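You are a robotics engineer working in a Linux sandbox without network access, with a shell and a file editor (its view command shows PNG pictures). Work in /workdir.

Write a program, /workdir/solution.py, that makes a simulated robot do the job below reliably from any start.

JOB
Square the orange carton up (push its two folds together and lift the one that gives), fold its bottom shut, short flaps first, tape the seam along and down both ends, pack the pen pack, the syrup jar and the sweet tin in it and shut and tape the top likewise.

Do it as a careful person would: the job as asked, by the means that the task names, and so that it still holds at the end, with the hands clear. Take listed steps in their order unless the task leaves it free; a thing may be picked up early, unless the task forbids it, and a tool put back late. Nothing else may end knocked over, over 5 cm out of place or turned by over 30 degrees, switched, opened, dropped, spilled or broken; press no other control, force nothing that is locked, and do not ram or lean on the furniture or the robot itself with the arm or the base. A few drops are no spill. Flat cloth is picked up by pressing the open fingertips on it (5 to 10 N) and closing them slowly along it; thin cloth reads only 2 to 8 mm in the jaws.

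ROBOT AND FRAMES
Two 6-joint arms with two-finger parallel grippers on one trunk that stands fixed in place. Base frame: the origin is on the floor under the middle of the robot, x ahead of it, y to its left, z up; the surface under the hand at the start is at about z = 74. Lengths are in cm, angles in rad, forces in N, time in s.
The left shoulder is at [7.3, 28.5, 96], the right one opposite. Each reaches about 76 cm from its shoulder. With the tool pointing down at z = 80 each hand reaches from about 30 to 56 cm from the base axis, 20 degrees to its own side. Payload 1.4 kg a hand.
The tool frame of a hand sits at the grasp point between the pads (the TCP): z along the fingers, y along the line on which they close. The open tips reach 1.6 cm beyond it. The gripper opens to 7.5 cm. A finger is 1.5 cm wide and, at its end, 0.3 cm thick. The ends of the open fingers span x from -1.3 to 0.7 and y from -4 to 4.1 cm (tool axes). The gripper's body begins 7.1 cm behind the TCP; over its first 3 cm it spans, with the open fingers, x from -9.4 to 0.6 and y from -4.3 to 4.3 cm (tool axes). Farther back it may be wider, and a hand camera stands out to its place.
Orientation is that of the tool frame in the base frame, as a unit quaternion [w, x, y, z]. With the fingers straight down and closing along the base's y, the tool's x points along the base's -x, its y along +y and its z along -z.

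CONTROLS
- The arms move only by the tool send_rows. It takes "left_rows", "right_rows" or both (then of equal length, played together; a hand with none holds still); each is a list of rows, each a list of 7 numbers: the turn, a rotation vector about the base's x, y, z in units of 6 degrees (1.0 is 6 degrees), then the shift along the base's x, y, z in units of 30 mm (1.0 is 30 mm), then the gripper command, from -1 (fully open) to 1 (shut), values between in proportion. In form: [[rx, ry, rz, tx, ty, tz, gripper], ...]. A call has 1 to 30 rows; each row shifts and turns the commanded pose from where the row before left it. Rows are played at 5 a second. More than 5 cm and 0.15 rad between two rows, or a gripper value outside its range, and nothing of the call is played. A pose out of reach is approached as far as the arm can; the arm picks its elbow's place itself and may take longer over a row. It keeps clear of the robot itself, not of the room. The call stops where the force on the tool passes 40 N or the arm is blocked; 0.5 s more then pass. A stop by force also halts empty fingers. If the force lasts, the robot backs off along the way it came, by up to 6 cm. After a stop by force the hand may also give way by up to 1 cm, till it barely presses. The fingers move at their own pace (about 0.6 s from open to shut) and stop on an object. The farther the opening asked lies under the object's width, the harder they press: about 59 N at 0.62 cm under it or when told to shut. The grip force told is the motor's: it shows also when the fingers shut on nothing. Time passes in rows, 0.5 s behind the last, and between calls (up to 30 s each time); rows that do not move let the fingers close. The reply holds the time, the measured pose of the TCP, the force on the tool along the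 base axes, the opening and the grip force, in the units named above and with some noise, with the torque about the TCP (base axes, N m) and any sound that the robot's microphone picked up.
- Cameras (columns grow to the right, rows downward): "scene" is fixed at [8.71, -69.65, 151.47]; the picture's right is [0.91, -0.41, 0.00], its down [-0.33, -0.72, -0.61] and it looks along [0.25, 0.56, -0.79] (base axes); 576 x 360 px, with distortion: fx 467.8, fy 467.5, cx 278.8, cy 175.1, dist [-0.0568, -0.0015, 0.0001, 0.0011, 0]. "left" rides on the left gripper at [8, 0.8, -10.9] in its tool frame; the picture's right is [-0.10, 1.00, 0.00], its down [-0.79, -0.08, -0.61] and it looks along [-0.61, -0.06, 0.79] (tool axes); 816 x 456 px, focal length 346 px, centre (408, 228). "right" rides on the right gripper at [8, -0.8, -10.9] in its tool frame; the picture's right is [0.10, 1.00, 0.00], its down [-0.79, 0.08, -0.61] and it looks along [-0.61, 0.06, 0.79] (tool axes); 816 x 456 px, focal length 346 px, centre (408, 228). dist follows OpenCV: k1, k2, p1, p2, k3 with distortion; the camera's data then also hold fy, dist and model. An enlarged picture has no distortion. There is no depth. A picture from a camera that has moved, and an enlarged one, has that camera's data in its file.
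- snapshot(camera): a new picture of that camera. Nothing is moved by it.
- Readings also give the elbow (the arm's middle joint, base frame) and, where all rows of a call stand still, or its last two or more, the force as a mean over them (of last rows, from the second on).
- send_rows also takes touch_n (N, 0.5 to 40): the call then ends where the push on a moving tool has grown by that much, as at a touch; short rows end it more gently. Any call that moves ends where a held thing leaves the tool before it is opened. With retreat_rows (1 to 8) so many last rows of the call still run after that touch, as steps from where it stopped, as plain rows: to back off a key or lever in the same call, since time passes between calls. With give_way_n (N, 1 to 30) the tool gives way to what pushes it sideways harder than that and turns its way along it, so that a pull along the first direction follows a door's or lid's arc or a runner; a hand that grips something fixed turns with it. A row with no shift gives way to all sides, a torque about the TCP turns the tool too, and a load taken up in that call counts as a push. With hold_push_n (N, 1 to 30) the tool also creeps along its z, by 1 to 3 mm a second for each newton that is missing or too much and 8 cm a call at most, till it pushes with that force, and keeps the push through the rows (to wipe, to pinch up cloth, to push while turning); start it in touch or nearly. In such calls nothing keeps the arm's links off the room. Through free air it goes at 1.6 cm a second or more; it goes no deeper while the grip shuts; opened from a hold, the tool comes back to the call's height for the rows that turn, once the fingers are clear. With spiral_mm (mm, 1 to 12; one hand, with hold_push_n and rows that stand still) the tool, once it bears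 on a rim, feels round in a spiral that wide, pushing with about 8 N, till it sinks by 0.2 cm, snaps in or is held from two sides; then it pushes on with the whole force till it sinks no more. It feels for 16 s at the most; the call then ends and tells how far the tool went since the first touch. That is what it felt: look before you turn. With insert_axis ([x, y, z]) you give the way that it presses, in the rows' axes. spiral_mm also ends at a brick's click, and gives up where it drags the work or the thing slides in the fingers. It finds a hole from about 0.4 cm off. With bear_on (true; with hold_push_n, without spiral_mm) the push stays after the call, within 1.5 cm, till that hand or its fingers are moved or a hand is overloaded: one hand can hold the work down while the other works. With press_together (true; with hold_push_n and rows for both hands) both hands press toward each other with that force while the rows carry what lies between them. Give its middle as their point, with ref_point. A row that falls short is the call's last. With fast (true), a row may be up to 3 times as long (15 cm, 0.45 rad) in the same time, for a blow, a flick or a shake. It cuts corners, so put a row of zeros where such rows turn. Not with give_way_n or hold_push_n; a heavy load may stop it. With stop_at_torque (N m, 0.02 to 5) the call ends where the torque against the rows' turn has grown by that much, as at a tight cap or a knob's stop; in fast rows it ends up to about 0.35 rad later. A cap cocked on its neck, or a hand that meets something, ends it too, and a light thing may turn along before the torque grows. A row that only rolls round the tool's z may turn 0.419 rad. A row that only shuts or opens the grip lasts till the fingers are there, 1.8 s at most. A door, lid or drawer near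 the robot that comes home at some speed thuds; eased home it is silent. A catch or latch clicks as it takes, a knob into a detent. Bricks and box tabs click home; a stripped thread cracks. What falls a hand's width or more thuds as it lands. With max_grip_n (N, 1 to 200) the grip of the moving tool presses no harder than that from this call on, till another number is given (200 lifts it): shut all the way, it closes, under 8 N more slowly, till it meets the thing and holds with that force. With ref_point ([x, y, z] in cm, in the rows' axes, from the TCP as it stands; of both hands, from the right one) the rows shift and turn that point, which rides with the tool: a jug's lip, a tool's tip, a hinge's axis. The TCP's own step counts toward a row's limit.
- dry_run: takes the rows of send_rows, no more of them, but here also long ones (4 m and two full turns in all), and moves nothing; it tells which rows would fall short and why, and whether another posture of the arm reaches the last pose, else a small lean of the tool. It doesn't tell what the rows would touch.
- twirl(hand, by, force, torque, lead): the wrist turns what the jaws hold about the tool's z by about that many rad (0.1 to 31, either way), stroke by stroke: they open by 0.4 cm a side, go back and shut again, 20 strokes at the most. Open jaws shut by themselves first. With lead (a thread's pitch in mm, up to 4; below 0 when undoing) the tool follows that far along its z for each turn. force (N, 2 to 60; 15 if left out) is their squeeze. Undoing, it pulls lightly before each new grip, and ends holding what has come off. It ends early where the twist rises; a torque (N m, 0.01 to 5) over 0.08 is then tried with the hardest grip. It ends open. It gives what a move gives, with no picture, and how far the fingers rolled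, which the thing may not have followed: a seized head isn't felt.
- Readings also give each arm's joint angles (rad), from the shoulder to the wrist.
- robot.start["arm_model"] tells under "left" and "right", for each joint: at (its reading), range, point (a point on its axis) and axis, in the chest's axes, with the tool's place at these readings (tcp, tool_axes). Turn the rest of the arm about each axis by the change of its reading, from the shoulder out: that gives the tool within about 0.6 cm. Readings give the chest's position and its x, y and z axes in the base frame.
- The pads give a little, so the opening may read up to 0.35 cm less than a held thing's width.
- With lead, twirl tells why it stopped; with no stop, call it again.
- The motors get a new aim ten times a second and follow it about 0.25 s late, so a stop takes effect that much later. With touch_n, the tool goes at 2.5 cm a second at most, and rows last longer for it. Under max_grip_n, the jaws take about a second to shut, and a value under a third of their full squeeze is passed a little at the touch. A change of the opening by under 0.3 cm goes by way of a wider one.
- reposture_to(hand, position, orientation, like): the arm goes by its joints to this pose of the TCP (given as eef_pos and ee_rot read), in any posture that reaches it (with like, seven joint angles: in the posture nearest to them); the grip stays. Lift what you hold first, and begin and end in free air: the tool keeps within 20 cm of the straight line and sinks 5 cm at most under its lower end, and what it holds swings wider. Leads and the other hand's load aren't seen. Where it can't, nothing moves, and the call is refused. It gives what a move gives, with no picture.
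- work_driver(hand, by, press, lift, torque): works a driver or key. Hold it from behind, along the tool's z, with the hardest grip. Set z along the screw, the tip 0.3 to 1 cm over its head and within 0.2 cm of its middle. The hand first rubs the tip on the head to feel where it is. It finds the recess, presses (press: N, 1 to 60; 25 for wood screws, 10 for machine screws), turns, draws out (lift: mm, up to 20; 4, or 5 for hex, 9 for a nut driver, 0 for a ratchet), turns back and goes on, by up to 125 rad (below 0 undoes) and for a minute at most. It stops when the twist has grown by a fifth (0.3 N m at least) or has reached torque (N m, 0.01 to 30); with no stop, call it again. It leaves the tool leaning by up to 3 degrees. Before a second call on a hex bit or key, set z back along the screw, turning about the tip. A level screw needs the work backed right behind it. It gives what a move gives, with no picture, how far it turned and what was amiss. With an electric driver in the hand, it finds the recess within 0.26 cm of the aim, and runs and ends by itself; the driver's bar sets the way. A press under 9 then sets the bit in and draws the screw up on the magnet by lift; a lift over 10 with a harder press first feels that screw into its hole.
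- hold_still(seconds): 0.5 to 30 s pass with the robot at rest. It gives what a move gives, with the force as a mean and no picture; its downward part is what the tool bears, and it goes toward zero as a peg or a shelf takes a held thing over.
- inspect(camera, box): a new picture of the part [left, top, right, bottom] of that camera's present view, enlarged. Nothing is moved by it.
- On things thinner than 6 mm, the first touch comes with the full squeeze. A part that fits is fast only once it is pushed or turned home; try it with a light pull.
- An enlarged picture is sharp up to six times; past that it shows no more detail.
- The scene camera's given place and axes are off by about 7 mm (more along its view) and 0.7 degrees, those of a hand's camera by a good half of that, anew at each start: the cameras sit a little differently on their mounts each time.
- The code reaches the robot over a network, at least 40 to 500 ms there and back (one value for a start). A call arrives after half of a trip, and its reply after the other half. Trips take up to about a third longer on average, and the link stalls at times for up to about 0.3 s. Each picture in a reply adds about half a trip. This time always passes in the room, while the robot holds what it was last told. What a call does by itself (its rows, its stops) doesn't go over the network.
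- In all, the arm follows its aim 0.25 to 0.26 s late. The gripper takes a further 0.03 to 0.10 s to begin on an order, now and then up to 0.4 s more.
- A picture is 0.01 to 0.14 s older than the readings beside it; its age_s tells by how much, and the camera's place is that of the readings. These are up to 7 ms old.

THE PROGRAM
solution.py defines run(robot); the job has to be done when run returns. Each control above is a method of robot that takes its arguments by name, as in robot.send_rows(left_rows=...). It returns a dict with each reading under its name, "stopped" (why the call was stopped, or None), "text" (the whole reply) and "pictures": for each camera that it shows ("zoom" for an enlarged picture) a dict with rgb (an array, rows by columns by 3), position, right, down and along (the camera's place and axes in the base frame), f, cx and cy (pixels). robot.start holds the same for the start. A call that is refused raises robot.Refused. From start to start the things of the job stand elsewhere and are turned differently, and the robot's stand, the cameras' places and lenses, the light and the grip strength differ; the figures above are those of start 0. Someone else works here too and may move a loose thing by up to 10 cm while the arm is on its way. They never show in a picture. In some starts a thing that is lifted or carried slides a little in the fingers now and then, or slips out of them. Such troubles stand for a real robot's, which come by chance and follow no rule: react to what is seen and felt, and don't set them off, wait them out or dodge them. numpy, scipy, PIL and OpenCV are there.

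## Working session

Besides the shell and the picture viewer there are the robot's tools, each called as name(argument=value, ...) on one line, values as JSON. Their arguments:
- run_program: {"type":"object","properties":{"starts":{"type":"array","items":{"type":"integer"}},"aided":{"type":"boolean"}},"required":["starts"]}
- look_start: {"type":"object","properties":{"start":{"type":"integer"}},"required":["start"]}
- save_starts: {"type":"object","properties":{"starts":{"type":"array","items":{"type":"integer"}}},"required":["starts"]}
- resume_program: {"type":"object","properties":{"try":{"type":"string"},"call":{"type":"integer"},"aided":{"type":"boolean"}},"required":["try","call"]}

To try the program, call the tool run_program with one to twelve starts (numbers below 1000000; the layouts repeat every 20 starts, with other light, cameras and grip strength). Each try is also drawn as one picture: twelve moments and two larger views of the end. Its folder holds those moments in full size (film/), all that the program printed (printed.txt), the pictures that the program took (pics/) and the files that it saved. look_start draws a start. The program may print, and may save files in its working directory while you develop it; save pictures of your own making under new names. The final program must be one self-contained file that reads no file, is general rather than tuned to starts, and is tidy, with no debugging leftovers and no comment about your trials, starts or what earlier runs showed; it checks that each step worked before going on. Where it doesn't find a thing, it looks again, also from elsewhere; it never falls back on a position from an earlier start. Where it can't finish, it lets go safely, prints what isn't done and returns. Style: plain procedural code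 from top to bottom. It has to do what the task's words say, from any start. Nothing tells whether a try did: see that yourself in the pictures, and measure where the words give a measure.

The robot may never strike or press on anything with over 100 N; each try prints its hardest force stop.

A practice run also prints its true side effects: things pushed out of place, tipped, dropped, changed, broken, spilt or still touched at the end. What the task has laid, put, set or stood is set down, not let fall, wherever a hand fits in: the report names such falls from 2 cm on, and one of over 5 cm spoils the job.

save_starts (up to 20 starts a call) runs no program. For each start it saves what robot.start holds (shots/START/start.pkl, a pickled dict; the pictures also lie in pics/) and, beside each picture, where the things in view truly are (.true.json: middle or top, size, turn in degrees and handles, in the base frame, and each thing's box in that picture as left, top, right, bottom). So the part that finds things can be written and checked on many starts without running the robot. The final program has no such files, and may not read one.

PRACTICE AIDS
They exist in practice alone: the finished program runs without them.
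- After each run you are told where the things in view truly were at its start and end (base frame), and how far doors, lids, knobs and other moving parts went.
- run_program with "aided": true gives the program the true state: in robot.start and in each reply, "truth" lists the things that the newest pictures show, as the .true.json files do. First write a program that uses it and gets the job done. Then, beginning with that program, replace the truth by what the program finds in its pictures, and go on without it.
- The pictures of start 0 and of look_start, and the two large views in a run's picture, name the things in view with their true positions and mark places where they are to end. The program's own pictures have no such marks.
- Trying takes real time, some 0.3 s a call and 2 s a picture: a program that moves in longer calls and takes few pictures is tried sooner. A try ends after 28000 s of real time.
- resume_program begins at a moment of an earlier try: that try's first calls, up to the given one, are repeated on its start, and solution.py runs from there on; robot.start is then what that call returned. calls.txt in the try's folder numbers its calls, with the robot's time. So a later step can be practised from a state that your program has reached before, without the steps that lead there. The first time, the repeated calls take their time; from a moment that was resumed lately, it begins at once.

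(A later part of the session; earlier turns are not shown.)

```bash
cd /workdir && sed -n 480,850p src/3_job.py
```

```text
        set_fingers(helper, 0, 45)
        if not 0.12 < opening(helper) < 0.6:
            raise Trouble("the steadying hand missed its flap")
        along, across, _ = sighted(hand, 10.6 * cos(WALLS[wall][0]))
        state["offset"] = along, (np.clip(across, -1.2, 1.2) + 0.6) * (wall == "far")
    if wall == "far":
        set_fingers(hand, 0)
    fold_flap(wall)
    if wall in SHORT_FLAPS:
        crease(wall)
        move(*[steadying(wall, twist=twist) for twist in (5, -5, 0)], pace=1)
        set_fingers(helper, OPEN)
    move(steadying(wall, away=1))
    locate_carton()


# ---------------------------------------------------------------- taping

# Where the gun is laid so that the right hand can grip it either way round.
GUN_STAND = (vec(35, -50, 0), 50)
# Where the hand has room to lie on its side.
GUN_RIGHTING = [(vec(41, -50, 0), yaw) for yaw in (-100, -165)]
GUN_GRIP = turn(Y, -15) @ down(180)
# The gun is swung between lying and hanging by way of this pose, with its nose low over the table.
GUN_RAISED = (vec(46, -36, 98), turn(Z, 150) @ turn(Y, 55) @ GUN_GRIP)


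def taping_grip(place, yaw):
    return gun_frame(place, yaw, 0)[0], turn(Z, yaw) @ GUN_GRIP


def roller(along, rise, tilt, push=0, press=0, across=0):
    """A step that holds the gun's roller over the seam, its handle tilted towards the robot; it pushes along the seam and presses down."""
    axes = turn(Z, carton["seam"]) @ turn(Y, -tilt) @ np.column_stack([-Z, X, -Y])
    point = spot(*state["trim"] + (along, across, RIM[carton["posture"]] + 0.45 + rise))
    grip = point - axes @ state["roller"]
    force = heading(carton["seam"]) * push - Z * press
    return {"right": loaded("right", (grip, axes @ GUN_GRIP), (Z * GUN_WEIGHT, grip + axes @ GUN_MASS), (force, point))}


def roller_now():
    """Where the readings put the roller: along the seam, across it and over the carton's top."""
    position, axes = measured("right")
    return (position + axes @ GUN_GRIP.T @ state["roller"] - spot(0, 0, RIM[carton["posture"]] + 0.45)) @ turn(Z, carton["seam"])


def roll(along, rise, tilt, push=0, press=0):
    """Moves the roller and trims the steps that follow back over the seam. Returns how far it is from where it was sent."""
    move(roller(along, rise, tilt, push, press), pace=0.7 if push or press else 1.2)
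    miss = roller_now() - (along, 0, rise)
    state["trim"][1] = np.clip(state["trim"][1] - 0.6 * miss[1] * (abs(miss[1]) < 1.6), -2.5, 2.5)
    return miss


def bear_on(along, rise, tilt, push=0, press=0):
    """Brings the roller to bear on a wall or on the top, and trims the steps that follow to where it meets it."""
    roll(along, rise, tilt)
    axis = 2 if press else 0
    for _ in range(2):
        state["trim"][axis] = np.clip(roll(along, rise, tilt, push, press)[axis], -2.5, 2.5)


def start_strip():
    """Sticks the end of the tape low on the far wall, feeling sideways until it is heard to rip off the roll, and rolls it up the wall."""
    roll(13.5, 0.8, 8)
    across, rise = roller_seen(aligned(look("left"))) - roller_now()[1:]
    print("roller", -across, rise, DEV["share"])
    state["heard"] = ""
    move(roller(14.5, 0, 8))
    for aside in (0, 0.8, -0.8, 1.6, -1.6, 0):
        state["roller"] = GUN_ROLLER - (rise, 0, across + aside)
        roll(14, -5.3, 8)
        bear_on(11.7, -5.3, 8, -6.5 - abs(aside))
        if "rip" in state["heard"]:
            break
    for rise in (-3, -0.7):
        roll(11.7, rise, 8, -6.5)
    print("far wall", aside, state["heard"].count("rip"), state["trim"])
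    move(roller(11.7, -0.7, 8, -1), roller(11.9, 2.9, 8), roller(9.2, 2.9, 8), pace=1)


def end_strip():
    """Rolls on until the roller drops over the near edge, then down the near wall, and draws the gun away so that it cuts the tape."""
    for along in np.arange(-7, -15, -1):
        if roll(along, 0.8, 48, 0, 5.5)[2] < state["trim"][2] - 1:
            break
    print("top end", along, state["heard"].count("rip"), state["trim"])
    state["trim"][1] = 0
    move(roller(along, -2, 48), pace=1)
    state["trim"][0] = np.clip(roller_now()[0] + 12.2, -1.5, 1.5)
    bear_on(-11.2, -1.5, 48, 6)
    for rise in (-4, -7):
        roll(-11.2, rise, 48, 6)
    print("near end", state["heard"].count("rip"), state["trim"], state["heard"].count("snap"))
    move(roller(-11.2, -7, 48), roller(-14.5, -6, 35), roller(-17, -5, 15), roller(-17, 8, 12))


def hold_long_flaps():
    top = RIM[carton["posture"]]
    profile = ((7, 0, 7.5), (5, 0, 7.5), (4, 2, 7.5), (3.5, 5, 6.8), (3, 8, 6.2), (2, 10, 5.5), (1, 12, 5), (0.3, 14, 5), (0.3, 18, 5))
    travel({"left": tip_at(spot(-5, 0, top + 9.5), tool(0, 36, 0))}, gaps={"left": OPEN})
    middle = spot(-5, 3.75 * (sin(carton["right"]) - sin(carton["left"])) + sighted("left", -5)[1], top)
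    move(*[pushing("left", middle + Z * rise, tool(0, 30, 0), Z * -force) for rise, force, _ in profile],
         gaps={"left": [gap for _, _, gap in profile]})
    if abs(fingertip("left")[2] - top - 0.4) > 1.2:
        raise Trouble("the long flaps do not lie flat")


def tape():
    """Holds the long flaps shut and rolls one strip up the far wall, along the seam and down the near wall."""
    top = RIM[carton["posture"]] + 0.45
    pose = take("right", GUN, taping_grip)
    state.update(roller=GUN_ROLLER, trim=np.zeros(3))
    hold_long_flaps()
    swing = [carrying("right", GUN, via) for via in (pose, shifted(pose, Z * 4), GUN_RAISED)]
    move(*swing, roller(15, 4, 8, across=-16), roller(14, 4, 8))
    start_strip()
    bear_on(9.2, 0.8, 8, press=6)
    roll(6, 0.8, 8, press=6)
    move(*[{"left": tip_at(spot(along, across, top + rise), tool(0, 30, 0))} for along, across, rise in ((-5, 0, 0), (-5.5, 1, 2), (-7, 8, 2.5))])
    move(*[pushing("left", spot(1, across, top + rise), tool(-60, 50, 15), Z * -force) for across, rise, force in ((8, 3, 0), (5.7, 1.5, 0), (5.7, 0, 0), (5.7, 0, 24))],
         gaps={"left": 0})
    for along, tilt in ((2.5, 9), (-1, 11), (-5, 15)):
        roll(along, 0.8, tilt, -0.5, 6)
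    move(roller(-5, 0.8, 15, 0, 2), roller(-5, 1, 48, 0, 1), pace=1.5)
    bear_on(-5, 0.8, 48, press=5.5)
    end_strip()
    move({"left": tip_at(spot(1, 5.7, top), tool(-60, 50, 15))}, {"left": tip_at(spot(1, 11, top + 4), tool(-60, 50, 15))})
    move(roller(9, 7, 8, across=-18), *swing[:0:-1])
    set_down("right", GUN, pose)
    check_seam()


def check_seam():
    """Notes whether the flaps lie shut, with tape along the seam and down both end walls."""
    carton.update(left=90, right=90)
    views = locate_carton()
    settle(FAR_WATCH)
    views.append(aligned(look("right")))
    top = np.any([tape_shows(view, [(along, 0) for along in range(-9, 10, 2)]) for view in views[:2]], axis=0)
    ends = [tape_shows(view, [(along, -depth) for depth in (1.5, 3, 4.5)]) for view, along in ((views[0], -10.9), (views[2], 10.9))]
    print("yellower", *DEV.pop("yellower"))
    state["taped"] = top.all() and np.all(ends) and min(carton["left"], carton["right"]) > 60


# ---------------------------------------------------------------- packing

def inside(name, rise, along, lean, across=0):
    """A step that holds a good so far over the carton's floor."""
    pose = grip_pose(name, spot(along, across, 0), carton["seam"], lean, 2 * across)
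    return {"left": shifted(pose, Z * (0.7 + rise))}


def pack(name):
    lean, along, across = PACKING[name]
    pose = take("left", name, lambda place, yaw: packing_grip(name, place, yaw)[1])
    move({"left": shifted(pose, Z * 7)})
    # The hand with its camera is nearly as long as the carton: the good goes in first, then the hand moves forward to let the camera in.
    way_in = [inside(name, *at) for at in ((22, along / 2 + 1, 28), (14.5, along / 2 + 1, 16 + lean / 3), (13.5, along + 0.5, 12 + lean / 2),
                                           (10.5, along + 0.7, lean), (6, along, lean), (3.5, along, lean, across))]
    travel(way_in[0])
    move(*way_in[1:], pace=1.5)
    # The camera may catch on the near wall and the wrist may come to rest on the far flap, so the hand feels its way down.
    for ahead, tilt, allowed in ((0, 0, 1.1), (0.9, 0, 1.1), (0.7, 5, 1.5), (-0.5, 4, 2.1)):
        with suppress(Trouble):
            move(inside(name, -1.5, along + ahead, lean + tilt, across), pace=0.8)
        height = measured("left")[0][2] - inside(name, 0, along, lean, across)["left"][0][2]
        print("floor", height)
        if height < allowed:
            break
    else:
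        raise Trouble(f"the {name} did not get down to the carton's floor")
    let_go("left", GOODS[name][1] + 1)
    del things[name]
    move(*way_in[::-1], gaps={"left": [state["gap"]["left"]] * 3 + [OPEN] * 3})


def lies_inside(name):
    """Whether a good is seen in the carton, from over its middle or from over its far half."""
    for along in (1, 5):
        settle(inside(name, 15, along, 30))
        if look_closely("left", name) and carton_gaps(outline(name, *things[name])).max() < -2:
            return True
    return False


# ---------------------------------------------------------------- the job

def back_off():
    """Draws the hands up and away from whatever they touch, and puts what they hold back where it was taken."""
    for hand in HANDS:
        if opening(hand) < 1.7 or not len(state["load"][hand]):
            let_go(hand, np.clip(opening(hand), 3, OPEN))
        position, axes = measured(hand)
        steps = [{hand: (position, axes)}]
        for rise in range(1, 29, 3):
            pose = eased(hand, (position + Z * rise - axes[:, 2] * 1.5, axes))
            if leeway(hand, pose) < 0 or clearances(arm_balls(hand, joints_for(hand, steps[-1][hand])), NO_BALLS)[[0, 4]].min() > 2:
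                break
            steps.append({hand: pose})
        with suppress(Trouble):
            move(*steps)
    for hand in HANDS:
        if len(state["load"][hand]):
            bring(hand, *state["origin"])


def attempt(what, step, done, review, tries=5):
    """Repeats a step until done() holds; after trouble the hands back off and review() finds things anew."""
    troubled = False
    for _ in range(tries):
        try:
            if troubled:
                back_off()
                review()
                troubled = False
            if not done():
                step()
            if done():
                return
        except Trouble as trouble:
            print(f"Trouble while trying to {what}: {trouble}.")
            troubled = True
    raise Defeat(f"several tries to {what} failed")


def put_in_place():
    attempt("stand the carton at the work place", lambda: carry(carton["posture"]), in_place, locate_carton)


def make_room():
    attempt("move the goods aside", park_next_good, goods_parked, lambda: find(*GOODS), tries=9)


def erect():
    def square():
        attempt("slide the flat carton into place", place_flat, flat_in_place, locate_carton, tries=5)
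        square_up(next(notches))

    notches = itertools.cycle((0.65, 0.45, 0.8))
    locate_carton()
    attempt("square the carton up", square, lambda: carton["posture"] == "tube", lambda: locate_carton("flat", "tube"), tries=9)


def turn_to(posture):
    before = carton["posture"]
    attempt("turn the carton", lambda: carry(posture), lambda: carton["posture"] == posture, lambda: locate_carton(before, posture))


def open_flaps():
    return [wall for wall in FOLDING if carton[wall] < (80 if wall in SHORT_FLAPS else 36)]


def fold_flaps():
    def step():
        put_in_place()
        shut_flap(open_flaps()[0])

    attempt("fold the flaps", step, lambda: not open_flaps(), locate_carton, tries=20)


def find_gun():
    """Finds the gun and, if it has keeled over, lays it flat."""
    def step():
        shift("right", GUN, max(GUN_RIGHTING, key=lambda goal: shift_grip("right", GUN, *things[GUN], goal)[0]))
        review()

    def review():
        things.pop(GUN, None)
        find(GUN)

    review()
    attempt("lay the tape gun flat", step, lambda: state["keel"] == 0, review)


def gun_at(place, yaw):
    return np.linalg.norm(things[GUN][0] - place) < 2.5 and abs(wrap(things[GUN][1] - yaw)) < 10


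def lay_gun(goal):
    def step():
        direct = shift_grip("right", GUN, *things[GUN], goal)[0] > 0
        shift("right", GUN, goal if direct else GUN_STAND)
        look_closely("right", GUN)

    if GUN not in things:
        find_gun()
    attempt("move the tape gun", step, lambda: gun_at(*goal), find_gun)


def tape_seam():
    def step():
        lay_gun(GUN_STAND)
        put_in_place()
        tape()

    def review():
        things.pop(GUN, None)
        check_seam()

    state["taped"] = False
    attempt("tape the seam", step, lambda: state["taped"], review, tries=7)


def pack_goods():
    def step():
        if parking_merit(name, *things[name]) < -0.5:
            shift("left", name, parking_place(name)[0])
        put_in_place()
        pack(name)
        locate_carton()

    def review():
        locate_carton()
        if name in things and lies_inside(name):
            del things[name]
        find(*[good for good in GOODS if good in things])

    for name in PACKING:
        attempt(f"pack the {name}", step, lambda: name not in things, review)


def survey():
    locate_carton()
    find(*GOODS, GUN)


STAGES = (("find the things", survey),
          ("move the goods aside", make_room),
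          ("square the carton up", erect),
          ("stand it bottom up", lambda: turn_to("inverted")),
          ("fold its bottom shut", fold_flaps),
          ("tape its bottom", tape_seam),
          ("lay the tape gun aside", lambda: lay_gun(GUN_STAND)),
          ("tip it on end", lambda: turn_to("on end")),
          ("stand it upright", lambda: turn_to("upright")),
          ("pack the goods", pack_goods),
          ("fold its top shut", fold_flaps),
          ("tape its top", tape_seam),
          ("put the tape gun back", lambda: lay_gun(state["gun home"])))



def begin(robot):
    state.update(robot=robot, reply=robot.start, heard="", sightings=0, skew=0, keel=0, adrift=set(), gap=dict.fromkeys(HANDS, OPEN),
                 load=dict.fromkeys(HANDS, NO_BALLS), brightest=dict.fromkeys(HANDS, 0))
    state["pose"] = {hand: measured(hand) for hand in HANDS}
    carton.update(dict.fromkeys(WALLS, 0), posture="flat", centre=FLAT_PLACE, seam=0, shear=0)


def run(robot):
    begin(robot)
    for k, (_, stage) in enumerate(STAGES):
        try:
            stage()
        except (Trouble, Defeat) as reason:
            print(f"Stopped because {reason}. Not done: {', '.join(what for what, _ in STAGES[k:])}.")
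            with suppress(Trouble):
                back_off()
            break
    with suppress(Trouble):
        settle(WATCH)
```

run_program(starts=[40,47,48,55,57], aided=true)

```text
start 40: the program ran to its end; ended at 842 s after 384 calls; force stops 0; side effects: none; picture: runs/087_start40/film.png
truly, at the start (base frame, cm): orange carton middle [31.5, -17.5, 74.2], turned -90.0 degrees; pen pack middle [38.4, 0.1, 75.1], turned -3.0 degrees; orange carton inside top [26.5, -17.5, 81.8], turned -90.0 degrees; syrup jar middle [19.3, 6.8, 75.9], turned 12.0 degrees; sweet tin middle [32.1, 18.5, 75.4], turned 17.0 degrees; orange carton back wall middle [31.5, -32.5, 75.1], turned to 178.0 degrees (shut 90.0, open 0.0); orange carton right wall middle [31.5, -35.5, 74.4], turned to 2.0 degrees (shut 90.0, open 0.0); orange carton back top flap middle [40.9, -32.5, 75.1], turned to 0.0 degrees (shut 90.0, open 0.0); orange carton back bottom flap middle [22.1, -32.5, 75.1], turned to 0.0 degrees (shut 90.0, open 0.0); orange carton right top flap middle [40.5, -35.5, 74.4], turned to -0.0 degrees (shut 90.0, open 0.0); orange carton right bottom flap middle [22.5, -35.5, 74.4], turned to -0.0 degrees (shut 90.0, open 0.0); orange carton left wall middle [31.5, -14.5, 74.8], turned to 2.0 degrees (shut 90.0, open 0.0); orange carton front top flap middle [40.9, -17.5, 74.2], turned to 0.0 degrees (shut 90.0, open 0.0); orange carton front bottom flap middle [22.1, -17.5, 74.2], turned to 0.0 degrees (shut 90.0, open 0.0); orange carton left bottom flap middle [22.5, -14.5, 74.8], turned to 0.0 degrees (shut 90.0, open 0.0); orange carton left top flap middle [40.5, -14.5, 74.8], turned to 0.0 degrees (shut 90.0, open 0.0)
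truly, at the end (base frame, cm): orange carton middle [44.4, 7.9, 87.1], turned 155.0 degrees; pen pack middle [46.2, 20.5, 75.1], turned 0.0 degrees; syrup jar middle [29.8, 20.7, 75.9], turned -92.0 degrees; sweet tin middle [57.5, 18.7, 75.4], turned 26.0 degrees; red tape gun middle [35.1, -58.5, 76.9], turned 5.0 degrees; orange carton right bottom flap middle [31.0, 5.8, 96.1], turned to 0.6 degrees (shut 90.0, open 0.0); orange carton right wall middle [30.9, 5.8, 87.1], turned to 85.3 degrees (shut 90.0, open 0.0); orange carton front bottom flap middle [44.3, 7.8, 96.5], turned to 1.5 degrees (shut 90.0, open 0.0); orange carton back bottom flap middle [36.8, -5.5, 96.5], turned to 0.0 degrees (shut 90.0, open 0.0); orange carton right top flap middle [30.9, 5.8, 78.2], turned to 0.3 degrees (shut 90.0, open 0.0); orange carton back wall middle [36.8, -5.5, 87.1], turned to 94.7 degrees (shut 90.0, open 0.0); orange carton front top flap middle [44.4, 7.9, 77.8], turned to 0.9 degrees (shut 90.0, open 0.0); orange carton left bottom flap middle [50.3, -3.3, 96.1], turned to 0.0 degrees (shut 90.0, open 0.0); orange carton left wall middle [50.3, -3.3, 87.1], turned to 85.3 degrees (shut 90.0, open 0.0); orange carton back top flap middle [36.8, -5.5, 77.8], turned to 0.1 degrees (shut 90.0, open 0.0); orange carton left top flap middle [50.3, -3.3, 78.2], turned to 0.0 degrees (shut 90.0, open 0.0)
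truly, parts that move: orange carton back wall turns from 90 (shut) to 0 (open) degrees: 178 at the start, 46.3 to 178 on the way, 94.7 at the end; orange carton right wall turns from 90 (shut) to 0 (open) degrees: 2 at the start, 2 to 133.7 on the way, 85.3 at the end; orange carton back top flap turns from 90 (shut) to 0 (open) degrees: 0 at the start, 0 to 0.1 on the way, 0.1 at the end; orange carton back bottom flap turns from 90 (shut) to 0 (open) degrees: 0 at the start, 0 to 0 on the way, 0 at the end; orange carton right top flap turns from 90 (shut) to 0 (open) degrees: -0 at the start, -0 to 0.3 on the way, 0.3 at the end; orange carton right bottom flap turns from 90 (shut) to 0 (open) degrees: -0 at the start, -0 to 0.7 on the way, 0.6 at the end; orange carton left wall turns from 90 (shut) to 0 (open) degrees: 2 at the start, 2 to 133.7 on the way, 85.3 at the end; orange carton front top flap turns from 90 (shut) to 0 (open) degrees: 0 at the start, 0 to 0.9 on the way, 0.9 at the end

start 47: the program ran to its end; ended at 873 s after 482 calls; force stops 0; side effects: none; picture: runs/087_start47/film.png
truly, at the start (base frame, cm): pen pack middle [39.1, -0.4, 75.1], turned -37.0 degrees; orange carton inside top [23.8, -23.8, 81.8], turned -70.0 degrees; syrup jar middle [26.9, 6.9, 75.9], turned 147.0 degrees; sweet tin middle [53.7, 8.9, 75.4], turned 131.0 degrees; orange carton left wall middle [27.5, -19.3, 74.8], turned to 2.0 degrees (shut 90.0, open 0.0); orange carton back wall middle [33.6, -36.2, 75.1], turned to 178.0 degrees (shut 90.0, open 0.0); orange carton front bottom flap middle [19.7, -25.4, 74.2], turned to 0.0 degrees (shut 90.0, open 0.0); orange carton left bottom flap middle [19.0, -22.4, 74.8], turned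 to 0.0 degrees (shut 90.0, open 0.0); orange carton back bottom flap middle [24.8, -39.4, 75.1], turned to 0.0 degrees (shut 90.0, open 0.0); orange carton front top flap middle [37.3, -18.9, 74.2], turned to 0.0 degrees (shut 90.0, open 0.0); orange carton left top flap middle [35.9, -16.2, 74.8], turned to 0.0 degrees (shut 90.0, open 0.0); orange carton back top flap middle [42.4, -33.0, 75.1], turned to 0.0 degrees (shut 90.0, open 0.0); leaflet middle [63.9, -21.9, 87.3], turned -97.0 degrees
truly, at the end (base frame, cm): orange carton middle [43.5, 8.7, 87.1], turned 159.0 degrees; pen pack middle [42.1, 20.7, 75.1], turned 0.0 degrees; orange carton inside top [40.8, 1.5, 92.1], turned 159.0 degrees; syrup jar middle [29.7, 20.8, 75.9], turned 173.0 degrees; sweet tin middle [57.9, 20.9, 75.4], turned 144.0 degrees; red tape gun middle [43.8, -66.0, 76.9], turned -15.0 degrees; orange carton right bottom flap middle [30.2, 5.5, 96.1], turned to 1.0 degrees (shut 90.0, open 0.0); orange carton front bottom flap middle [43.5, 8.6, 96.5], turned to 0.4 degrees (shut 90.0, open 0.0); orange carton right wall middle [30.2, 5.5, 87.1], turned to 84.7 degrees (shut 90.0, open 0.0); orange carton back bottom flap middle [36.8, -5.2, 96.5], turned to 0.0 degrees (shut 90.0, open 0.0); orange carton right top flap middle [30.2, 5.5, 78.2], turned to 0.0 degrees (shut 90.0, open 0.0); orange carton back wall middle [36.8, -5.2, 87.1], turned to 95.3 degrees (shut 90.0, open 0.0); orange carton front top flap middle [43.5, 8.6, 77.8], turned to 1.5 degrees (shut 90.0, open 0.0); orange carton left bottom flap middle [50.1, -2.1, 96.1], turned to 0.0 degrees (shut 90.0, open 0.0); orange carton left wall middle [50.2, -2.1, 87.1], turned to 84.7 degrees (shut 90.0, open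 0.0); orange carton back top flap middle [36.8, -5.2, 77.8], turned to -0.8 degrees (shut 90.0, open 0.0)
truly, parts that move: orange carton left wall turns from 90 (shut) to 0 (open) degrees: 2 at the start, 2 to 132.3 on the way, 84.7 at the end; orange carton back wall turns from 90 (shut) to 0 (open) degrees: 178 at the start, 47.7 to 178 on the way, 95.3 at the end; orange carton front bottom flap turns from 90 (shut) to 0 (open) degrees: 0 at the start, 0 to 0.4 on the way, 0.4 at the end; orange carton left bottom flap turns from 90 (shut) to 0 (open) degrees: 0 at the start, 0 to 0 on the way, 0 at the end; orange carton back bottom flap turns from 90 (shut) to 0 (open) degrees: 0 at the start, 0 to 0 on the way, 0 at the end; orange carton front top flap turns from 90 (shut) to 0 (open) degrees: 0 at the start, 0 to 1.5 on the way, 1.5 at the end; orange carton left top flap turns from 90 (shut) to 0 (open) degrees: 0 at the start, 0 to 0 on the way, 0 at the end; orange carton back top flap turns from 90 (shut) to 0 (open) degrees: 0 at the start, -1.4 to 0 on the way, -0.8 at the end

start 48: the program ran to its end; ended at 749 s after 346 calls; force stops 0; side effects: none; picture: runs/087_start48/film.png
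truly, at the start (base frame, cm): orange carton middle [34.1, -14.9, 74.2], turned -88.0 degrees; pen pack middle [54.5, 5.7, 75.1], turned 153.0 degrees; orange carton inside top [29.1, -15.0, 81.8], turned -88.0 degrees; syrup jar middle [36.6, 4.8, 75.9], turned -26.0 degrees; sweet tin middle [33.8, 13.0, 75.4], turned 158.0 degrees; orange carton back wall middle [34.5, -29.9, 75.1], turned to 178.0 degrees (shut 90.0, open 0.0); orange carton left wall middle [34.0, -11.9, 74.8], turned to 2.0 degrees (shut 90.0, open 0.0); orange carton back bottom flap middle [25.1, -30.1, 75.1], turned to 0.0 degrees (shut 90.0, open 0.0); orange carton front bottom flap middle [24.7, -15.1, 74.2], turned to 0.0 degrees (shut 90.0, open 0.0); orange carton left bottom flap middle [25.0, -12.1, 74.8], turned to 0.0 degrees (shut 90.0, open 0.0); orange carton back top flap middle [43.9, -29.6, 75.1], turned to 0.0 degrees (shut 90.0, open 0.0); orange carton front top flap middle [43.4, -14.6, 74.2], turned to 0.0 degrees (shut 90.0, open 0.0); orange carton left top flap middle [43.0, -11.6, 74.8], turned to 0.0 degrees (shut 90.0, open 0.0); leaflet middle [69.0, -25.8, 87.3], turned -81.0 degrees; red tape gun middle [36.9, -58.1, 76.9], turned 19.0 degrees
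truly, at the end (base frame, cm): orange carton middle [43.4, 8.4, 87.1], turned 156.0 degrees; pen pack middle [44.1, 20.4, 75.1], turned -180.0 degrees; syrup jar middle [30.1, 20.8, 75.9], turned -9.0 degrees; sweet tin middle [57.7, 20.5, 75.4], turned 177.0 degrees; red tape gun middle [36.2, -58.1, 76.9], turned 20.0 degrees; orange carton right bottom flap middle [30.7, 5.6, 96.1], turned to 0.7 degrees (shut 90.0, open 0.0); orange carton front bottom flap middle [43.4, 8.3, 96.5], turned to 0.9 degrees (shut 90.0, open 0.0); orange carton right wall middle [30.6, 5.6, 87.1], turned to 90.3 degrees (shut 90.0, open 0.0); orange carton back bottom flap middle [37.4, -5.7, 96.5], turned to 0.0 degrees (shut 90.0, open 0.0); orange carton right top flap middle [30.6, 5.6, 78.2], turned to 0.0 degrees (shut 90.0, open 0.0); orange carton back wall middle [37.4, -5.7, 87.1], turned to 89.7 degrees (shut 90.0, open 0.0); orange carton front top flap middle [43.4, 8.3, 77.8], turned to 1.7 degrees (shut 90.0, open 0.0); orange carton left bottom flap middle [50.2, -3.0, 96.1], turned to 0.0 degrees (shut 90.0, open 0.0); orange carton left wall middle [50.2, -3.0, 87.1], turned to 90.3 degrees (shut 90.0, open 0.0); orange carton back top flap middle [37.4, -5.7, 77.8], turned to 0.0 degrees (shut 90.0, open 0.0); orange carton left top flap middle [50.2, -3.0, 78.2], turned to 0.0 degrees (shut 90.0, open 0.0)
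truly, parts that move: orange carton back wall turns from 90 (shut) to 0 (open) degrees: 178 at the start, 49.4 to 178 on the way, 89.7 at the end; orange carton left wall turns from 90 (shut) to 0 (open) degrees: 2 at the start, 2 to 130.6 on the way, 90.3 at the end; orange carton back bottom flap turns from 90 (shut) to 0 (open) degrees: 0 at the start, 0 to 0 on the way, 0 at the end; orange carton front bottom flap turns from 90 (shut) to 0 (open) degrees: 0 at the start, 0 to 0.9 on the way, 0.9 at the end; orange carton left bottom flap turns from 90 (shut) to 0 (open) degrees: 0 at the start, 0 to 0 on the way, 0 at the end; orange carton back top flap turns from 90 (shut) to 0 (open) degrees: 0 at the start, 0 to 0 on the way, 0 at the end; orange carton front top flap turns from 90 (shut) to 0 (open) degrees: 0 at the start, 0 to 1.7 on the way, 1.7 at the end; orange carton left top flap turns from 90 (shut) to 0 (open) degrees: 0 at the start, 0 to 0 on the way, 0 at the end

start 55: the program ran to its end; ended at 756 s after 407 calls; force stops 0; side effects: none; picture: runs/087_start55/film.png
truly, at the start (base frame, cm): pen pack middle [51.6, -5.0, 75.1], turned -53.0 degrees; orange carton inside top [29.7, -31.8, 81.8], turned -64.0 degrees; syrup jar middle [41.9, 6.8, 75.9], turned -102.0 degrees; sweet tin middle [31.1, -4.8, 75.4], turned 78.0 degrees; orange carton back bottom flap middle [32.2, -47.2, 75.1], turned to 0.0 degrees (shut 90.0, open 0.0); orange carton front bottom flap middle [25.7, -33.7, 74.2], turned to 0.0 degrees (shut 90.0, open 0.0); orange carton left bottom flap middle [24.8, -30.8, 74.8], turned to 0.0 degrees (shut 90.0, open 0.0); orange carton back wall middle [40.7, -43.1, 75.1], turned to 178.0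 degrees (shut 90.0, open 0.0); orange carton left wall middle [32.9, -26.9, 74.8], turned to 2.0 degrees (shut 90.0, open 0.0); orange carton back top flap middle [49.1, -39.1, 75.1], turned to 0.0 degrees (shut 90.0, open 0.0); orange carton front top flap middle [42.6, -25.6, 74.2], turned to 0.0 degrees (shut 90.0, open 0.0); orange carton left top flap middle [41.0, -23.0, 74.8], turned to 0.0 degrees (shut 90.0, open 0.0); red tape gun middle [36.5, -69.1, 76.9], turned 18.0 degrees
truly, at the end (base frame, cm): orange carton middle [43.9, 8.1, 87.1], turned 156.0 degrees; pen pack middle [41.7, 20.4, 75.1], turned 0.0 degrees; syrup jar middle [30.3, 20.3, 75.9], turned -91.0 degrees; sweet tin middle [57.5, 20.7, 75.4], turned 121.0 degrees; red tape gun middle [36.1, -69.3, 76.9], turned 19.0 degrees; orange carton right bottom flap middle [30.8, 5.5, 96.1], turned to 0.5 degrees (shut 90.0, open 0.0); orange carton front bottom flap middle [43.9, 8.1, 96.5], turned to 0.1 degrees (shut 90.0, open 0.0); orange carton right wall middle [30.7, 5.5, 87.1], turned to 87.6 degrees (shut 90.0, open 0.0); orange carton back bottom flap middle [37.2, -5.7, 96.5], turned to 0.0 degrees (shut 90.0, open 0.0); orange carton right top flap middle [30.8, 5.6, 78.2], turned to 0.2 degrees (shut 90.0, open 0.0); orange carton back wall middle [37.2, -5.7, 87.1], turned to 92.4 degrees (shut 90.0, open 0.0); orange carton front top flap middle [43.9, 8.1, 77.8], turned to 0.9 degrees (shut 90.0, open 0.0); orange carton left bottom flap middle [50.3, -3.1, 96.1], turned to 0.0 degrees (shut 90.0, open 0.0); orange carton left wall middle [50.3, -3.1, 87.1], turned to 87.6 degrees (shut 90.0, open 0.0); orange carton back top flap middle [37.2, -5.7, 77.8], turned to 0.1 degrees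 (shut 90.0, open 0.0); orange carton left top flap middle [50.3, -3.1, 78.2], turned to 0.0 degrees (shut 90.0, open 0.0)
truly, parts that move: orange carton back bottom flap turns from 90 (shut) to 0 (open) degrees: 0 at the start, 0 to 0 on the way, 0 at the end; orange carton front bottom flap turns from 90 (shut) to 0 (open) degrees: 0 at the start, 0 to 0.1 on the way, 0.1 at the end; orange carton left bottom flap turns from 90 (shut) to 0 (open) degrees: 0 at the start, 0 to 0 on the way, 0 at the end; orange carton back wall turns from 90 (shut) to 0 (open) degrees: 178 at the start, 50 to 178 on the way, 92.4 at the end; orange carton left wall turns from 90 (shut) to 0 (open) degrees: 2 at the start, 2 to 130 on the way, 87.6 at the end; orange carton back top flap turns from 90 (shut) to 0 (open) degrees: 0 at the start, 0 to 0.1 on the way, 0.1 at the end; orange carton front top flap turns from 90 (shut) to 0 (open) degrees: 0 at the start, 0 to 0.9 on the way, 0.9 at the end; orange carton left top flap turns from 90 (shut) to 0 (open) degrees: 0 at the start, 0 to 0 on the way, 0 at the end

start 57: the program ran to its end; ended at 707 s after 366 calls; force stops 0; side effects: none; picture: runs/087_start57/film.png
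truly, at the start (base frame, cm): pen pack middle [48.7, 11.1, 75.1], turned 77.0 degrees; orange carton inside top [31.5, -22.5, 81.8], turned -90.0 degrees; syrup jar middle [56.3, -2.2, 75.9], turned 154.0 degrees; sweet tin middle [34.4, 14.1, 75.4], turned 78.0 degrees; orange carton back wall middle [36.5, -37.5, 75.1], turned to 178.0 degrees (shut 90.0, open 0.0); orange carton back top flap middle [45.9, -37.5, 75.1], turned to 0.0 degrees (shut 90.0, open 0.0); orange carton back bottom flap middle [27.1, -37.5, 75.1], turned to 0.0 degrees (shut 90.0, open 0.0); orange carton left wall middle [36.5, -19.5, 74.8], turned to 2.0 degrees (shut 90.0, open 0.0); orange carton front top flap middle [45.9, -22.5, 74.2], turned to 0.0 degrees (shut 90.0, open 0.0); orange carton left top flap middle [45.5, -19.5, 74.8], turned to 0.0 degrees (shut 90.0, open 0.0); orange carton front bottom flap middle [27.1, -22.5, 74.2], turned to 0.0 degrees (shut 90.0, open 0.0); orange carton left bottom flap middle [27.5, -19.5, 74.8], turned to 0.0 degrees (shut 90.0, open 0.0); leaflet middle [71.4, -30.0, 87.3], turned -90.0 degrees; red tape gun middle [39.9, -63.8, 76.9], turned 5.0 degrees
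truly, at the end (base frame, cm): orange carton middle [43.7, 8.9, 87.1], turned 157.0 degrees; pen pack middle [45.5, 20.3, 75.1], turned 1.0 degrees; syrup jar middle [29.4, 21.0, 75.9], turned 143.0 degrees; sweet tin middle [57.9, 18.8, 75.4], turned -7.0 degrees; red tape gun middle [39.2, -63.6, 76.9], turned 5.0 degrees; orange carton right bottom flap middle [31.0, 5.9, 96.1], turned to 0.6 degrees (shut 90.0, open 0.0); orange carton front bottom flap middle [43.7, 8.9, 96.5], turned to 0.2 degrees (shut 90.0, open 0.0); orange carton right wall middle [30.9, 5.9, 87.1], turned to 89.8 degrees (shut 90.0, open 0.0); orange carton back bottom flap middle [37.8, -5.2, 96.5], turned to 0.0 degrees (shut 90.0, open 0.0); orange carton right top flap middle [30.9, 5.9, 78.2], turned to 0.5 degrees (shut 90.0, open 0.0); orange carton back wall middle [37.8, -5.2, 87.1], turned to 90.2 degrees (shut 90.0, open 0.0); orange carton front top flap middle [43.7, 8.9, 77.8], turned to 0.3 degrees (shut 90.0, open 0.0); orange carton left bottom flap middle [50.6, -2.2, 96.1], turned to 0.0 degrees (shut 90.0, open 0.0); orange carton left wall middle [50.6, -2.3, 87.1], turned to 89.8 degrees (shut 90.0, open 0.0); orange carton left top flap middle [50.6, -2.2, 78.2], turned to 0.0 degrees (shut 90.0, open 0.0)
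truly, parts that move: orange carton back wall turns from 90 (shut) to 0 (open) degrees: 178 at the start, 48.1 to 178 on the way, 90.2 at the end; orange carton back top flap turns from 90 (shut) to 0 (open) degrees: 0 at the start, 0 to 0.2 on the way, 0.1 at the end; orange carton back bottom flap turns from 90 (shut) to 0 (open) degrees: 0 at the start, 0 to 0 on the way, 0 at the end; orange carton left wall turns from 90 (shut) to 0 (open) degrees: 2 at the start, 2 to 131.9 on the way, 89.8 at the end; orange carton front top flap turns from 90 (shut) to 0 (open) degrees: 0 at the start, 0 to 0.3 on the way, 0.3 at the end; orange carton left top flap turns from 90 (shut) to 0 (open) degrees: 0 at the start, 0 to 0 on the way, 0 at the end; orange carton front bottom flap turns from 90 (shut) to 0 (open) degrees: 0 at the start, 0 to 0.2 on the way, 0.2 at the end; orange carton left bottom flap turns from 90 (shut) to 0 (open) degrees: 0 at the start, 0 to 0 on the way, 0 at the end
```

```bash
cd /workdir && cat dev/gl.py; python3 dev/gl.py 087 2200
```

```text
import sys,glob,re
for d in sorted(glob.glob('/workdir/runs/%s*'%sys.argv[1])):
    o=[]
    for l in open(d+'/log.txt'):
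        l=l.strip()
        if re.search(r'gun|DROP|DONE|EXC|Trouble',l) and '!' not in l:
            l=l.replace('Trouble while trying to ','TR ').replace('grip tape gun','G').replace('gun ','');l=re.sub(r'\[[\d., -]+\] [-\d.]+','',l)
            o.append(l[:110])
    print(d[-8:],' | '.join(o)[-int(sys.argv[2]):],'\n')
_start40 6 NOT .00 | 8 30,-61,5 .97 E0.3 | 13 TR move the goods aside: the fingers missed the pen pack. | 88 29,-61,5 .98 E0.2 | 91 G 2.18 | 97 35,-50,49 .98 E0.3 | 99 35,-50,48 .94 E0.2 | 102 G 2.18 | 105 DROP 2.36 | 115 59,-54,123 .87 k90 E0.8 T90 | 117 59,-55,125 .96 k90 E0.8 T90 | 120 G 3.5 | 127 43,-51,-157 .92 E0.4 | 129 42,-51,-157 .91 E0.2 | 132 G 2.18 | 139 35,-50,50 .93 E0.2 | 141 35,-50,50 .94 E0.2 | 144 G 2.18 | 147 DROP 2.96 | 157 NOT .52 k90  T176  | 159 50,-42,125 .87 k180 E1.0 T176 | 161 51,-42,125 .88 k180 E0.3 T176 | 164 G 2.18 | 172 41,-48,-171 .85 k90 E0.9 T90 | 174 41,-49,-173 .92 k90 E0.3 T90 | 177 G 3.38 | 184 39,-47,-157 .88 E0.2 | 186 38,-47,-157 .92 E0.2 | 189 G 2.18 | 196 35,-50,49 .94 E0.2 | 198 35,-50,49 .94 E0.2 | 201 G 2.18 | 204 DROP 2.66 | 214 45,-37,119 .90 k180 E0.2 T176 | 216 45,-37,118 .92 k180 E0.1 T176 | 219 G 2.19 | 227 42,-49,-168 .86 k90 E0.7 T90 | 229 41,-49,-170 .93 k90 E0.2 T90 | 232 G 3.38 | 239 39,-46,-158 .89 E0.2 | 241 39,-46,-158 .92 E0.1 | 244 G 2.18 | 251 35,-51,52 .94 E0.1 | 253 35,-51,51 .94 E0.1 | 256 G 2.18 | 259 DROP 2.32 | 269 61,-47,106 .91 E0.5 | 270 TR move the tape gun: row 15 (row 15: the arm can't take that pose from this posture; short by 2.5 cm and  | 278 61,-47,106 .93 E0.7 | 280 61,-48,106 .87 E0.3 | 283 G 2.18 | 289 35,-50,50 .94 E0.4 | 291 35,-50,50 .94 E0.2 | 294 G 2.18 | 297 DROP 2.55 | 307 53,-49,136 .89 k180 E0.2 T176 | 309 53,-50,135 .92 k180 E0.0 T176 | 312 G 2.19 | 319 42,-48,-170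 .85 k90 E0.8 T90 | 321 41,-49,-172 .93 k90 E0.2 T90 | 324 G 3.39 | 331 40,-49,-169 .87 E0.2 | 333 40,-49,-170 .92 E0.1 | 336 G 2.18 | 342 35,-50,50 .94 E0.2 | 344 35,-50,50 .94 E0.2 | 347 G 2.18 | 350 DROP 2.69 | 360 60,-55,90 .93 k90 E0.6 T90 | 362 60,-56,92 .95 k90 E0.3 T90 | 365 G 4.67 | 373 46,-48,-98 .93 E0.6 | 375 46,-48,-97 .97 E0.1 | 378 G 2.18 | 384 29,-61,5 .99 E0.3 | 384 DONE 

_start47 49,-166 .78 k90 E0.7 T90 | 196 41,-49,-168 .82 k90 E0.2 T90 | 199 G 3.39 | 206 NOT .75 | 208 NOT .73 | 210 NOT .71 | 212 40,-49,-167 .84 E0.6 | 214 40,-49,-168 .84 E0.4 | 217 G 2.17 | 223 35,-50,49 .90 E0.3 | 225 35,-50,50 .90 E0.3 | 228 G 2.17 | 231 DROP 2.7 | 241 57,-26,136 .83 E0.7 | 243 56,-26,135 .88 E0.2 | 246 G 2.17 | 252 35,-50,49 .91 E0.3 | 254 35,-50,49 .90 E0.3 | 257 G 2.17 | 260 DROP 2.33 | 270 NOT .71 k180  T176  | 272 NOT .64 k180  T176  | 274 NOT .74 k180  T176  | 276 NOT .66 k180  T176  | 278 54,-49,178 .71 k180 E0.2 T176 | 280 53,-50,179 .90 k180 E0.4 T176 | 283 G 2.2 | 291 42,-49,-167 .78 k90 E0.8 T90 | 293 41,-49,-169 .82 k90 E0.1 T90 | 296 G 3.39 | 303 40,-48,-159 .75 E0.2 | 305 39,-48,-158 .85 E0.4 | 308 G 2.17 | 315 35,-51,49 .90 E0.3 | 317 35,-51,49 .90 E0.4 | 320 G 2.17 | 323 DROP 2.53 | 333 NOT .71 k180  T176  | 335 NOT .00 k180  T176  | 337 NOT .63 k180  T176  | 339 NOT .72 k180  T176  | 341 56,-57,173 .71 k180 E0.2 T176 | 343 59,-58,174 .55 k180 E3.2 T176 | 345 53,-57,177 .87 k180 E3.0 T176 | 347 55,-57,174 .79 k180 E0.7 T176 | 349 58,-57,174 .68 k180 E2.3 T176 | 351 56,-57,174 .94 k180 E0.6 T176 | 351 TR lay the tape flat: the tape is not where it was seen. | 358 NOT .71 k180  T176  | 360 NOT .00 k180  T176  | 362 NOT .64 k180  T176  | 364 NOT .70 k180  T176  | 366 56,-57,173 .71 k180 E0.4 T176 | 368 56,-57,174 .90 k180 E0.3 T176 | 371 G 2.2 | 378 NOT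 .64  T90  | 380 38,-52,-178 .96 k90 E3.6 T90 | 382 NOT .39 k90  T90  | 384 NOT .69 k90  T90  | 386 NOT .72 k90  T90  | 388 NOT .00 k90  T90  | 390 43,-47,-157 .77 k90 E0.1 T90 | 392 43,-47,-160 .81 k90 E0.2 T90 | 395 G 3.39 | 402 NOT .73 | 404 NOT .73 | 406 NOT .61 | 408 40,-50,-167 .86 E0.6 | 410 41,-50,-169 .84 E0.4 | 413 G 2.17 | 419 35,-51,50 .90 E0.3 | 421 35,-51,50 .91 E0.4 | 424 G 2.2 | 427 DROP 2.35 | 437 NOT .67 k180  T176  | 439 NOT .00 k180  T176  | 441 NOT .68 k180  T176  | 443 NOT .71 k180  T176  | 445 53,-53,178 .67 k180 E0.4 T176 | 447 53,-53,180 .91 k180 E0.3 T176 | 450 G 2.2 | 457 42,-49,-168 .79 k90 E0.8 T90 | 459 41,-49,-169 .82 k90 E0.1 T90 | 462 G 3.39 | 469 NOT .74 | 471 38,-48,-157 .76 E1.2 | 473 38,-47,-155 .90 E0.4 | 476 G 2.2 | 482 38,-67,-15 .96 E0.5 | 482 DONE 

_start48 6 31,-61,17 .77 E1.1 | 80 32,-62,19 .97 E0.2 | 83 G 2.18 | 89 35,-50,49 .97 E0.4 | 91 35,-50,48 .93 E0.1 | 94 G 2.18 | 97 DROP 2.52 | 107 46,-43,128 .84 k180 E0.2 T176 | 109 47,-43,128 .92 k180 E0.2 T176 | 112 G 2.18 | 120 42,-50,-162 .86 k90 E0.6 T90 | 122 42,-50,-163 .92 k90 E0.3 T90 | 125 G 3.39 | 132 39,-47,-159 .86 E0.3 | 134 39,-47,-159 .89 E0.2 | 137 G 2.18 | 144 35,-50,49 .91 E0.2 | 146 35,-50,49 .92 E0.1 | 149 G 2.18 | 151 DROP 2.11 | 161 45,-52,126 .89 k180 E0.2 T176 | 163 45,-52,125 .91 k180 E0.2 T176 | 166 G 2.18 | 173 42,-50,-160 .85 k90 E0.6 T90 | 175 42,-50,-162 .92 k90 E0.3 T90 | 178 G 3.39 | 185 40,-49,-152 .88 E0.2 | 187 40,-49,-152 .90 E0.2 | 190 G 2.18 | 197 35,-50,50 .92 E0.2 | 199 35,-50,50 .93 E0.1 | 202 G 2.18 | 205 DROP 2.89 | 215 60,-29,98 .92 E0.5 | 217 60,-28,98 .87 E0.4 | 220 G 2.2 | 226 35,-50,49 .92 E0.1 | 228 35,-50,49 .93 E0.2 | 231 G 2.18 | 234 DROP 2.36 | 244 NOT .00 | 246 60,-39,112 .91 E1.8 | 248 61,-38,113 .95 E0.1 | 250 61,-38,113 .92 E0.1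 | 253 G 2.18 | 259 36,-49,48 .95 E0.3 | 261 36,-49,47 .93 E0.3 | 264 G 2.18 | 266 DROP 2.83 | 277 NOT .69 | 279 62,-37,103 .91 E2.0 | 281 64,-36,104 .89 E0.1 | 283 64,-36,104 .91 E0.2 | 286 G 2.31 | 292 35,-49,49 .96 E0.2 | 294 36,-49,48 .93 E0.1 | 297 G 2.18 | 300 DROP 2.43 | 310 55,-55,-165 .81 k180 E0.5 T176 | 312 54,-54,-166 .81 k180 E0.2 T176 | 315 G 2.18 | 322 42,-50,-160 .85 k90 E0.6 T90 | 324 42,-49,-161 .92 k90 E0.3 T90 | 327 G 3.39 | 334 41,-49,-169 .87 E0.3 | 336 40,-49,-169 .89 E0.4 | 339 G 2.18 | 346 31,-62,19 .92 E0.4 | 346 DONE 

_start55 6 NOT .00 | 8 31,-72,16 .93 E1.1 | 83 32,-73,18 .99 E0.3 | 85 32,-73,17 .99 E0.2 | 88 G 2.17 | 94 35,-50,50 .98 E0.5 | 96 35,-50,49 .91 E0.4 | 99 G 2.17 | 102 DROP 2.65 | 112 51,-49,128 .85 k180 E0.3 T176 | 114 51,-49,130 .64 k180 E0.3 T176 | 117 G 2.2 | 124 42,-49,-170 .84 k90 E0.5 T90 | 126 42,-49,-172 .92 k90 E0.3 T90 | 129 G 3.39 | 136 38,-48,-155 .85 E0.2 | 138 38,-48,-155 .88 E0.2 | 141 G 2.17 | 148 35,-51,52 .91 E0.4 | 150 35,-51,52 .93 E0.3 | 153 G 2.17 | 156 DROP 2.84 | 166 48,-38,88 .93 k90 E0.2 T90 | 168 48,-39,88 .97 k90 E0.6 T90 | 171 G 4.64 | 179 39,-50,-99 .92 E0.2 | 181 39,-51,-98 .95 E0.6 | 184 G 2.17 | 190 35,-50,52 .98 E0.3 | 192 35,-50,51 .92 E0.3 | 195 G 2.17 | 198 DROP 2.69 | 208 NOT .49 k90  T176  | 210 52,-48,131 .86 k180 E1.8 T176 | 212 54,-46,131 .77 k180 E0.3 T176 | 214 54,-46,131 .69 k180 E0.2 T176 | 217 G 2.17 | 224 42,-49,-172 .84 k90 E0.7 T90 | 226 41,-49,-175 .92 k90 E0.3 T90 | 229 G 3.39 | 236 39,-47,-161 .84 E0.1 | 238 39,-47,-161 .89 E0.2 | 241 G 2.17 | 248 35,-51,52 .92 E0.3 | 250 35,-51,52 .92 E0.3 | 253 G 2.17 | 256 DROP 2.57 | 266 NOT .50 k90  T176  | 268 47,-40,136 .84 k180 E1.8 T176 | 270 48,-39,136 .81 k180 E0.2 T176 | 272 48,-39,136 .76 k180 E0.0 T176 | 275 G 2.17 | 283 42,-49,-173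 .84 k90 E0.6 T90 | 285 41,-49,-174 .92 k90 E0.3 T90 | 288 G 3.39 | 295 39,-47,-158 .82 E0.2 | 297 38,-47,-158 .88 E0.3 | 300 G 2.17 | 307 35,-51,52 .92 E0.3 | 309 35,-51,52 .92 E0.3 | 312 G 2.17 | 315 DROP 2.55 | 325 NOT .49 k90  T176  | 327 48,-44,144 .77 k180 E1.9 T176 | 329 49,-43,146 .85 k180 E0.2 T176 | 331 49,-43,145 .88 k180 E0.2 T176 | 334 G 2.17 | 341 42,-49,-174 .85 k90 E0.6 T90 | 343 42,-49,-175 .92 k90 E0.3 T90 | 346 G 3.39 | 353 40,-49,-172 .79 E0.2 | 355 40,-49,-172 .88 E0.3 | 358 G 2.17 | 364 35,-51,51 .91 E0.4 | 366 35,-51,51 .92 E0.3 | 369 G 2.17 | 372 DROP 2.39 | 382 55,-51,120 .84 k90 E0.6 T90 | 384 55,-51,124 .93 k90 E0.6 T90 | 387 G 3.39 | 395 40,-49,-159 .85 E0.1 | 397 40,-49,-159 .88 E0.2 | 400 G 2.17 | 407 31,-73,18 .92 E0.7 | 407 DONE 

_start57 6 NOT .00 | 9 34,-66,2 .93 E0.7 | 80 34,-66,5 .99 E0.4 | 83 G 2.19 | 89 35,-50,49 .98 E0.5 | 91 35,-50,48 .93 E0.4 | 94 G 2.19 | 96 DROP 2.11 | 106 41,-57,122 .89 k180 E0.1 T176 | 108 41,-57,121 .89 k180 E0.4 T176 | 111 G 2.19 | 119 42,-50,-161 .84 k90 E0.6 T90 | 121 41,-50,-163 .92 k90 E0.2 T90 | 124 G 3.39 | 131 39,-46,-157 .85 E0.2 | 133 39,-46,-158 .90 E0.3 | 136 G 2.19 | 143 35,-50,50 .92 E0.4 | 145 35,-50,50 .93 E0.4 | 148 G 2.19 | 151 DROP 2.45 | 161 NOT .51 k90  T176  | 163 48,-44,155 .78 k180 E1.3 T176 | 165 49,-44,155 .89 k180 E0.3 T176 | 167 49,-43,155 .92 k180 E0.2 T176 | 170 G 2.19 | 177 41,-50,-161 .85 k90 E0.6 T90 | 179 41,-50,-163 .91 k90 E0.3 T90 | 182 G 3.39 | 189 38,-47,-161 .85 E0.3 | 191 38,-47,-161 .90 E0.3 | 194 G 2.19 | 201 35,-50,50 .93 E0.4 | 203 35,-50,50 .94 E0.4 | 206 G 2.19 | 207 DROP 2.93 | 218 43,-50,84 .95 E0.1 | 220 43,-51,84 .98 E0.5 | 223 G 2.19 | 229 35,-50,50 .98 E0.6 | 231 35,-50,50 .93 E0.4 | 234 G 2.19 | 237 DROP 2.34 | 247 NOT .74 k90  T90  | 249 56,-45,126 .90 k90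 E1.9 T90 | 251 56,-41,32 .84 k90 E2.4 T90 | 253 58,-43,127 .92 k90 E0.9 T90 | 255 58,-44,127 .98 k90 E1.4 T90 | 258 G 3.42 | 266 41,-50,-163 .86 E0.3 | 268 41,-50,-163 .90 E0.3 | 271 G 2.19 | 278 35,-51,49 .93 E0.4 | 280 35,-51,50 .93 E0.4 | 283 G 2.19 | 286 DROP 2.78 | 296 61,-28,109 .92 E0.5 | 298 59,-29,108 .73 E2.2 | 300 61,-27,108 .92 E0.6 | 302 61,-27,109 .94 E0.6 | 305 G 2.19 | 311 36,-50,50 .98 E0.7 | 313 36,-50,49 .93 E0.4 | 316 G 2.19 | 318 DROP 2.21 | 328 47,-50,123 .88 k180 E0.5 T176 | 330 48,-50,122 .91 k180 E0.5 T176 | 333 G 2.19 | 341 42,-49,-157 .85 k90 E0.6 T90 | 343 41,-49,-159 .93 k90 E0.2 T90 | 346 G 3.39 | 353 39,-47,-159 .87 E0.2 | 355 38,-47,-158 .92 E0.5 | 358 G 2.19 | 366 34,-66,4 .96 E0.6 | 366 DONE 
```

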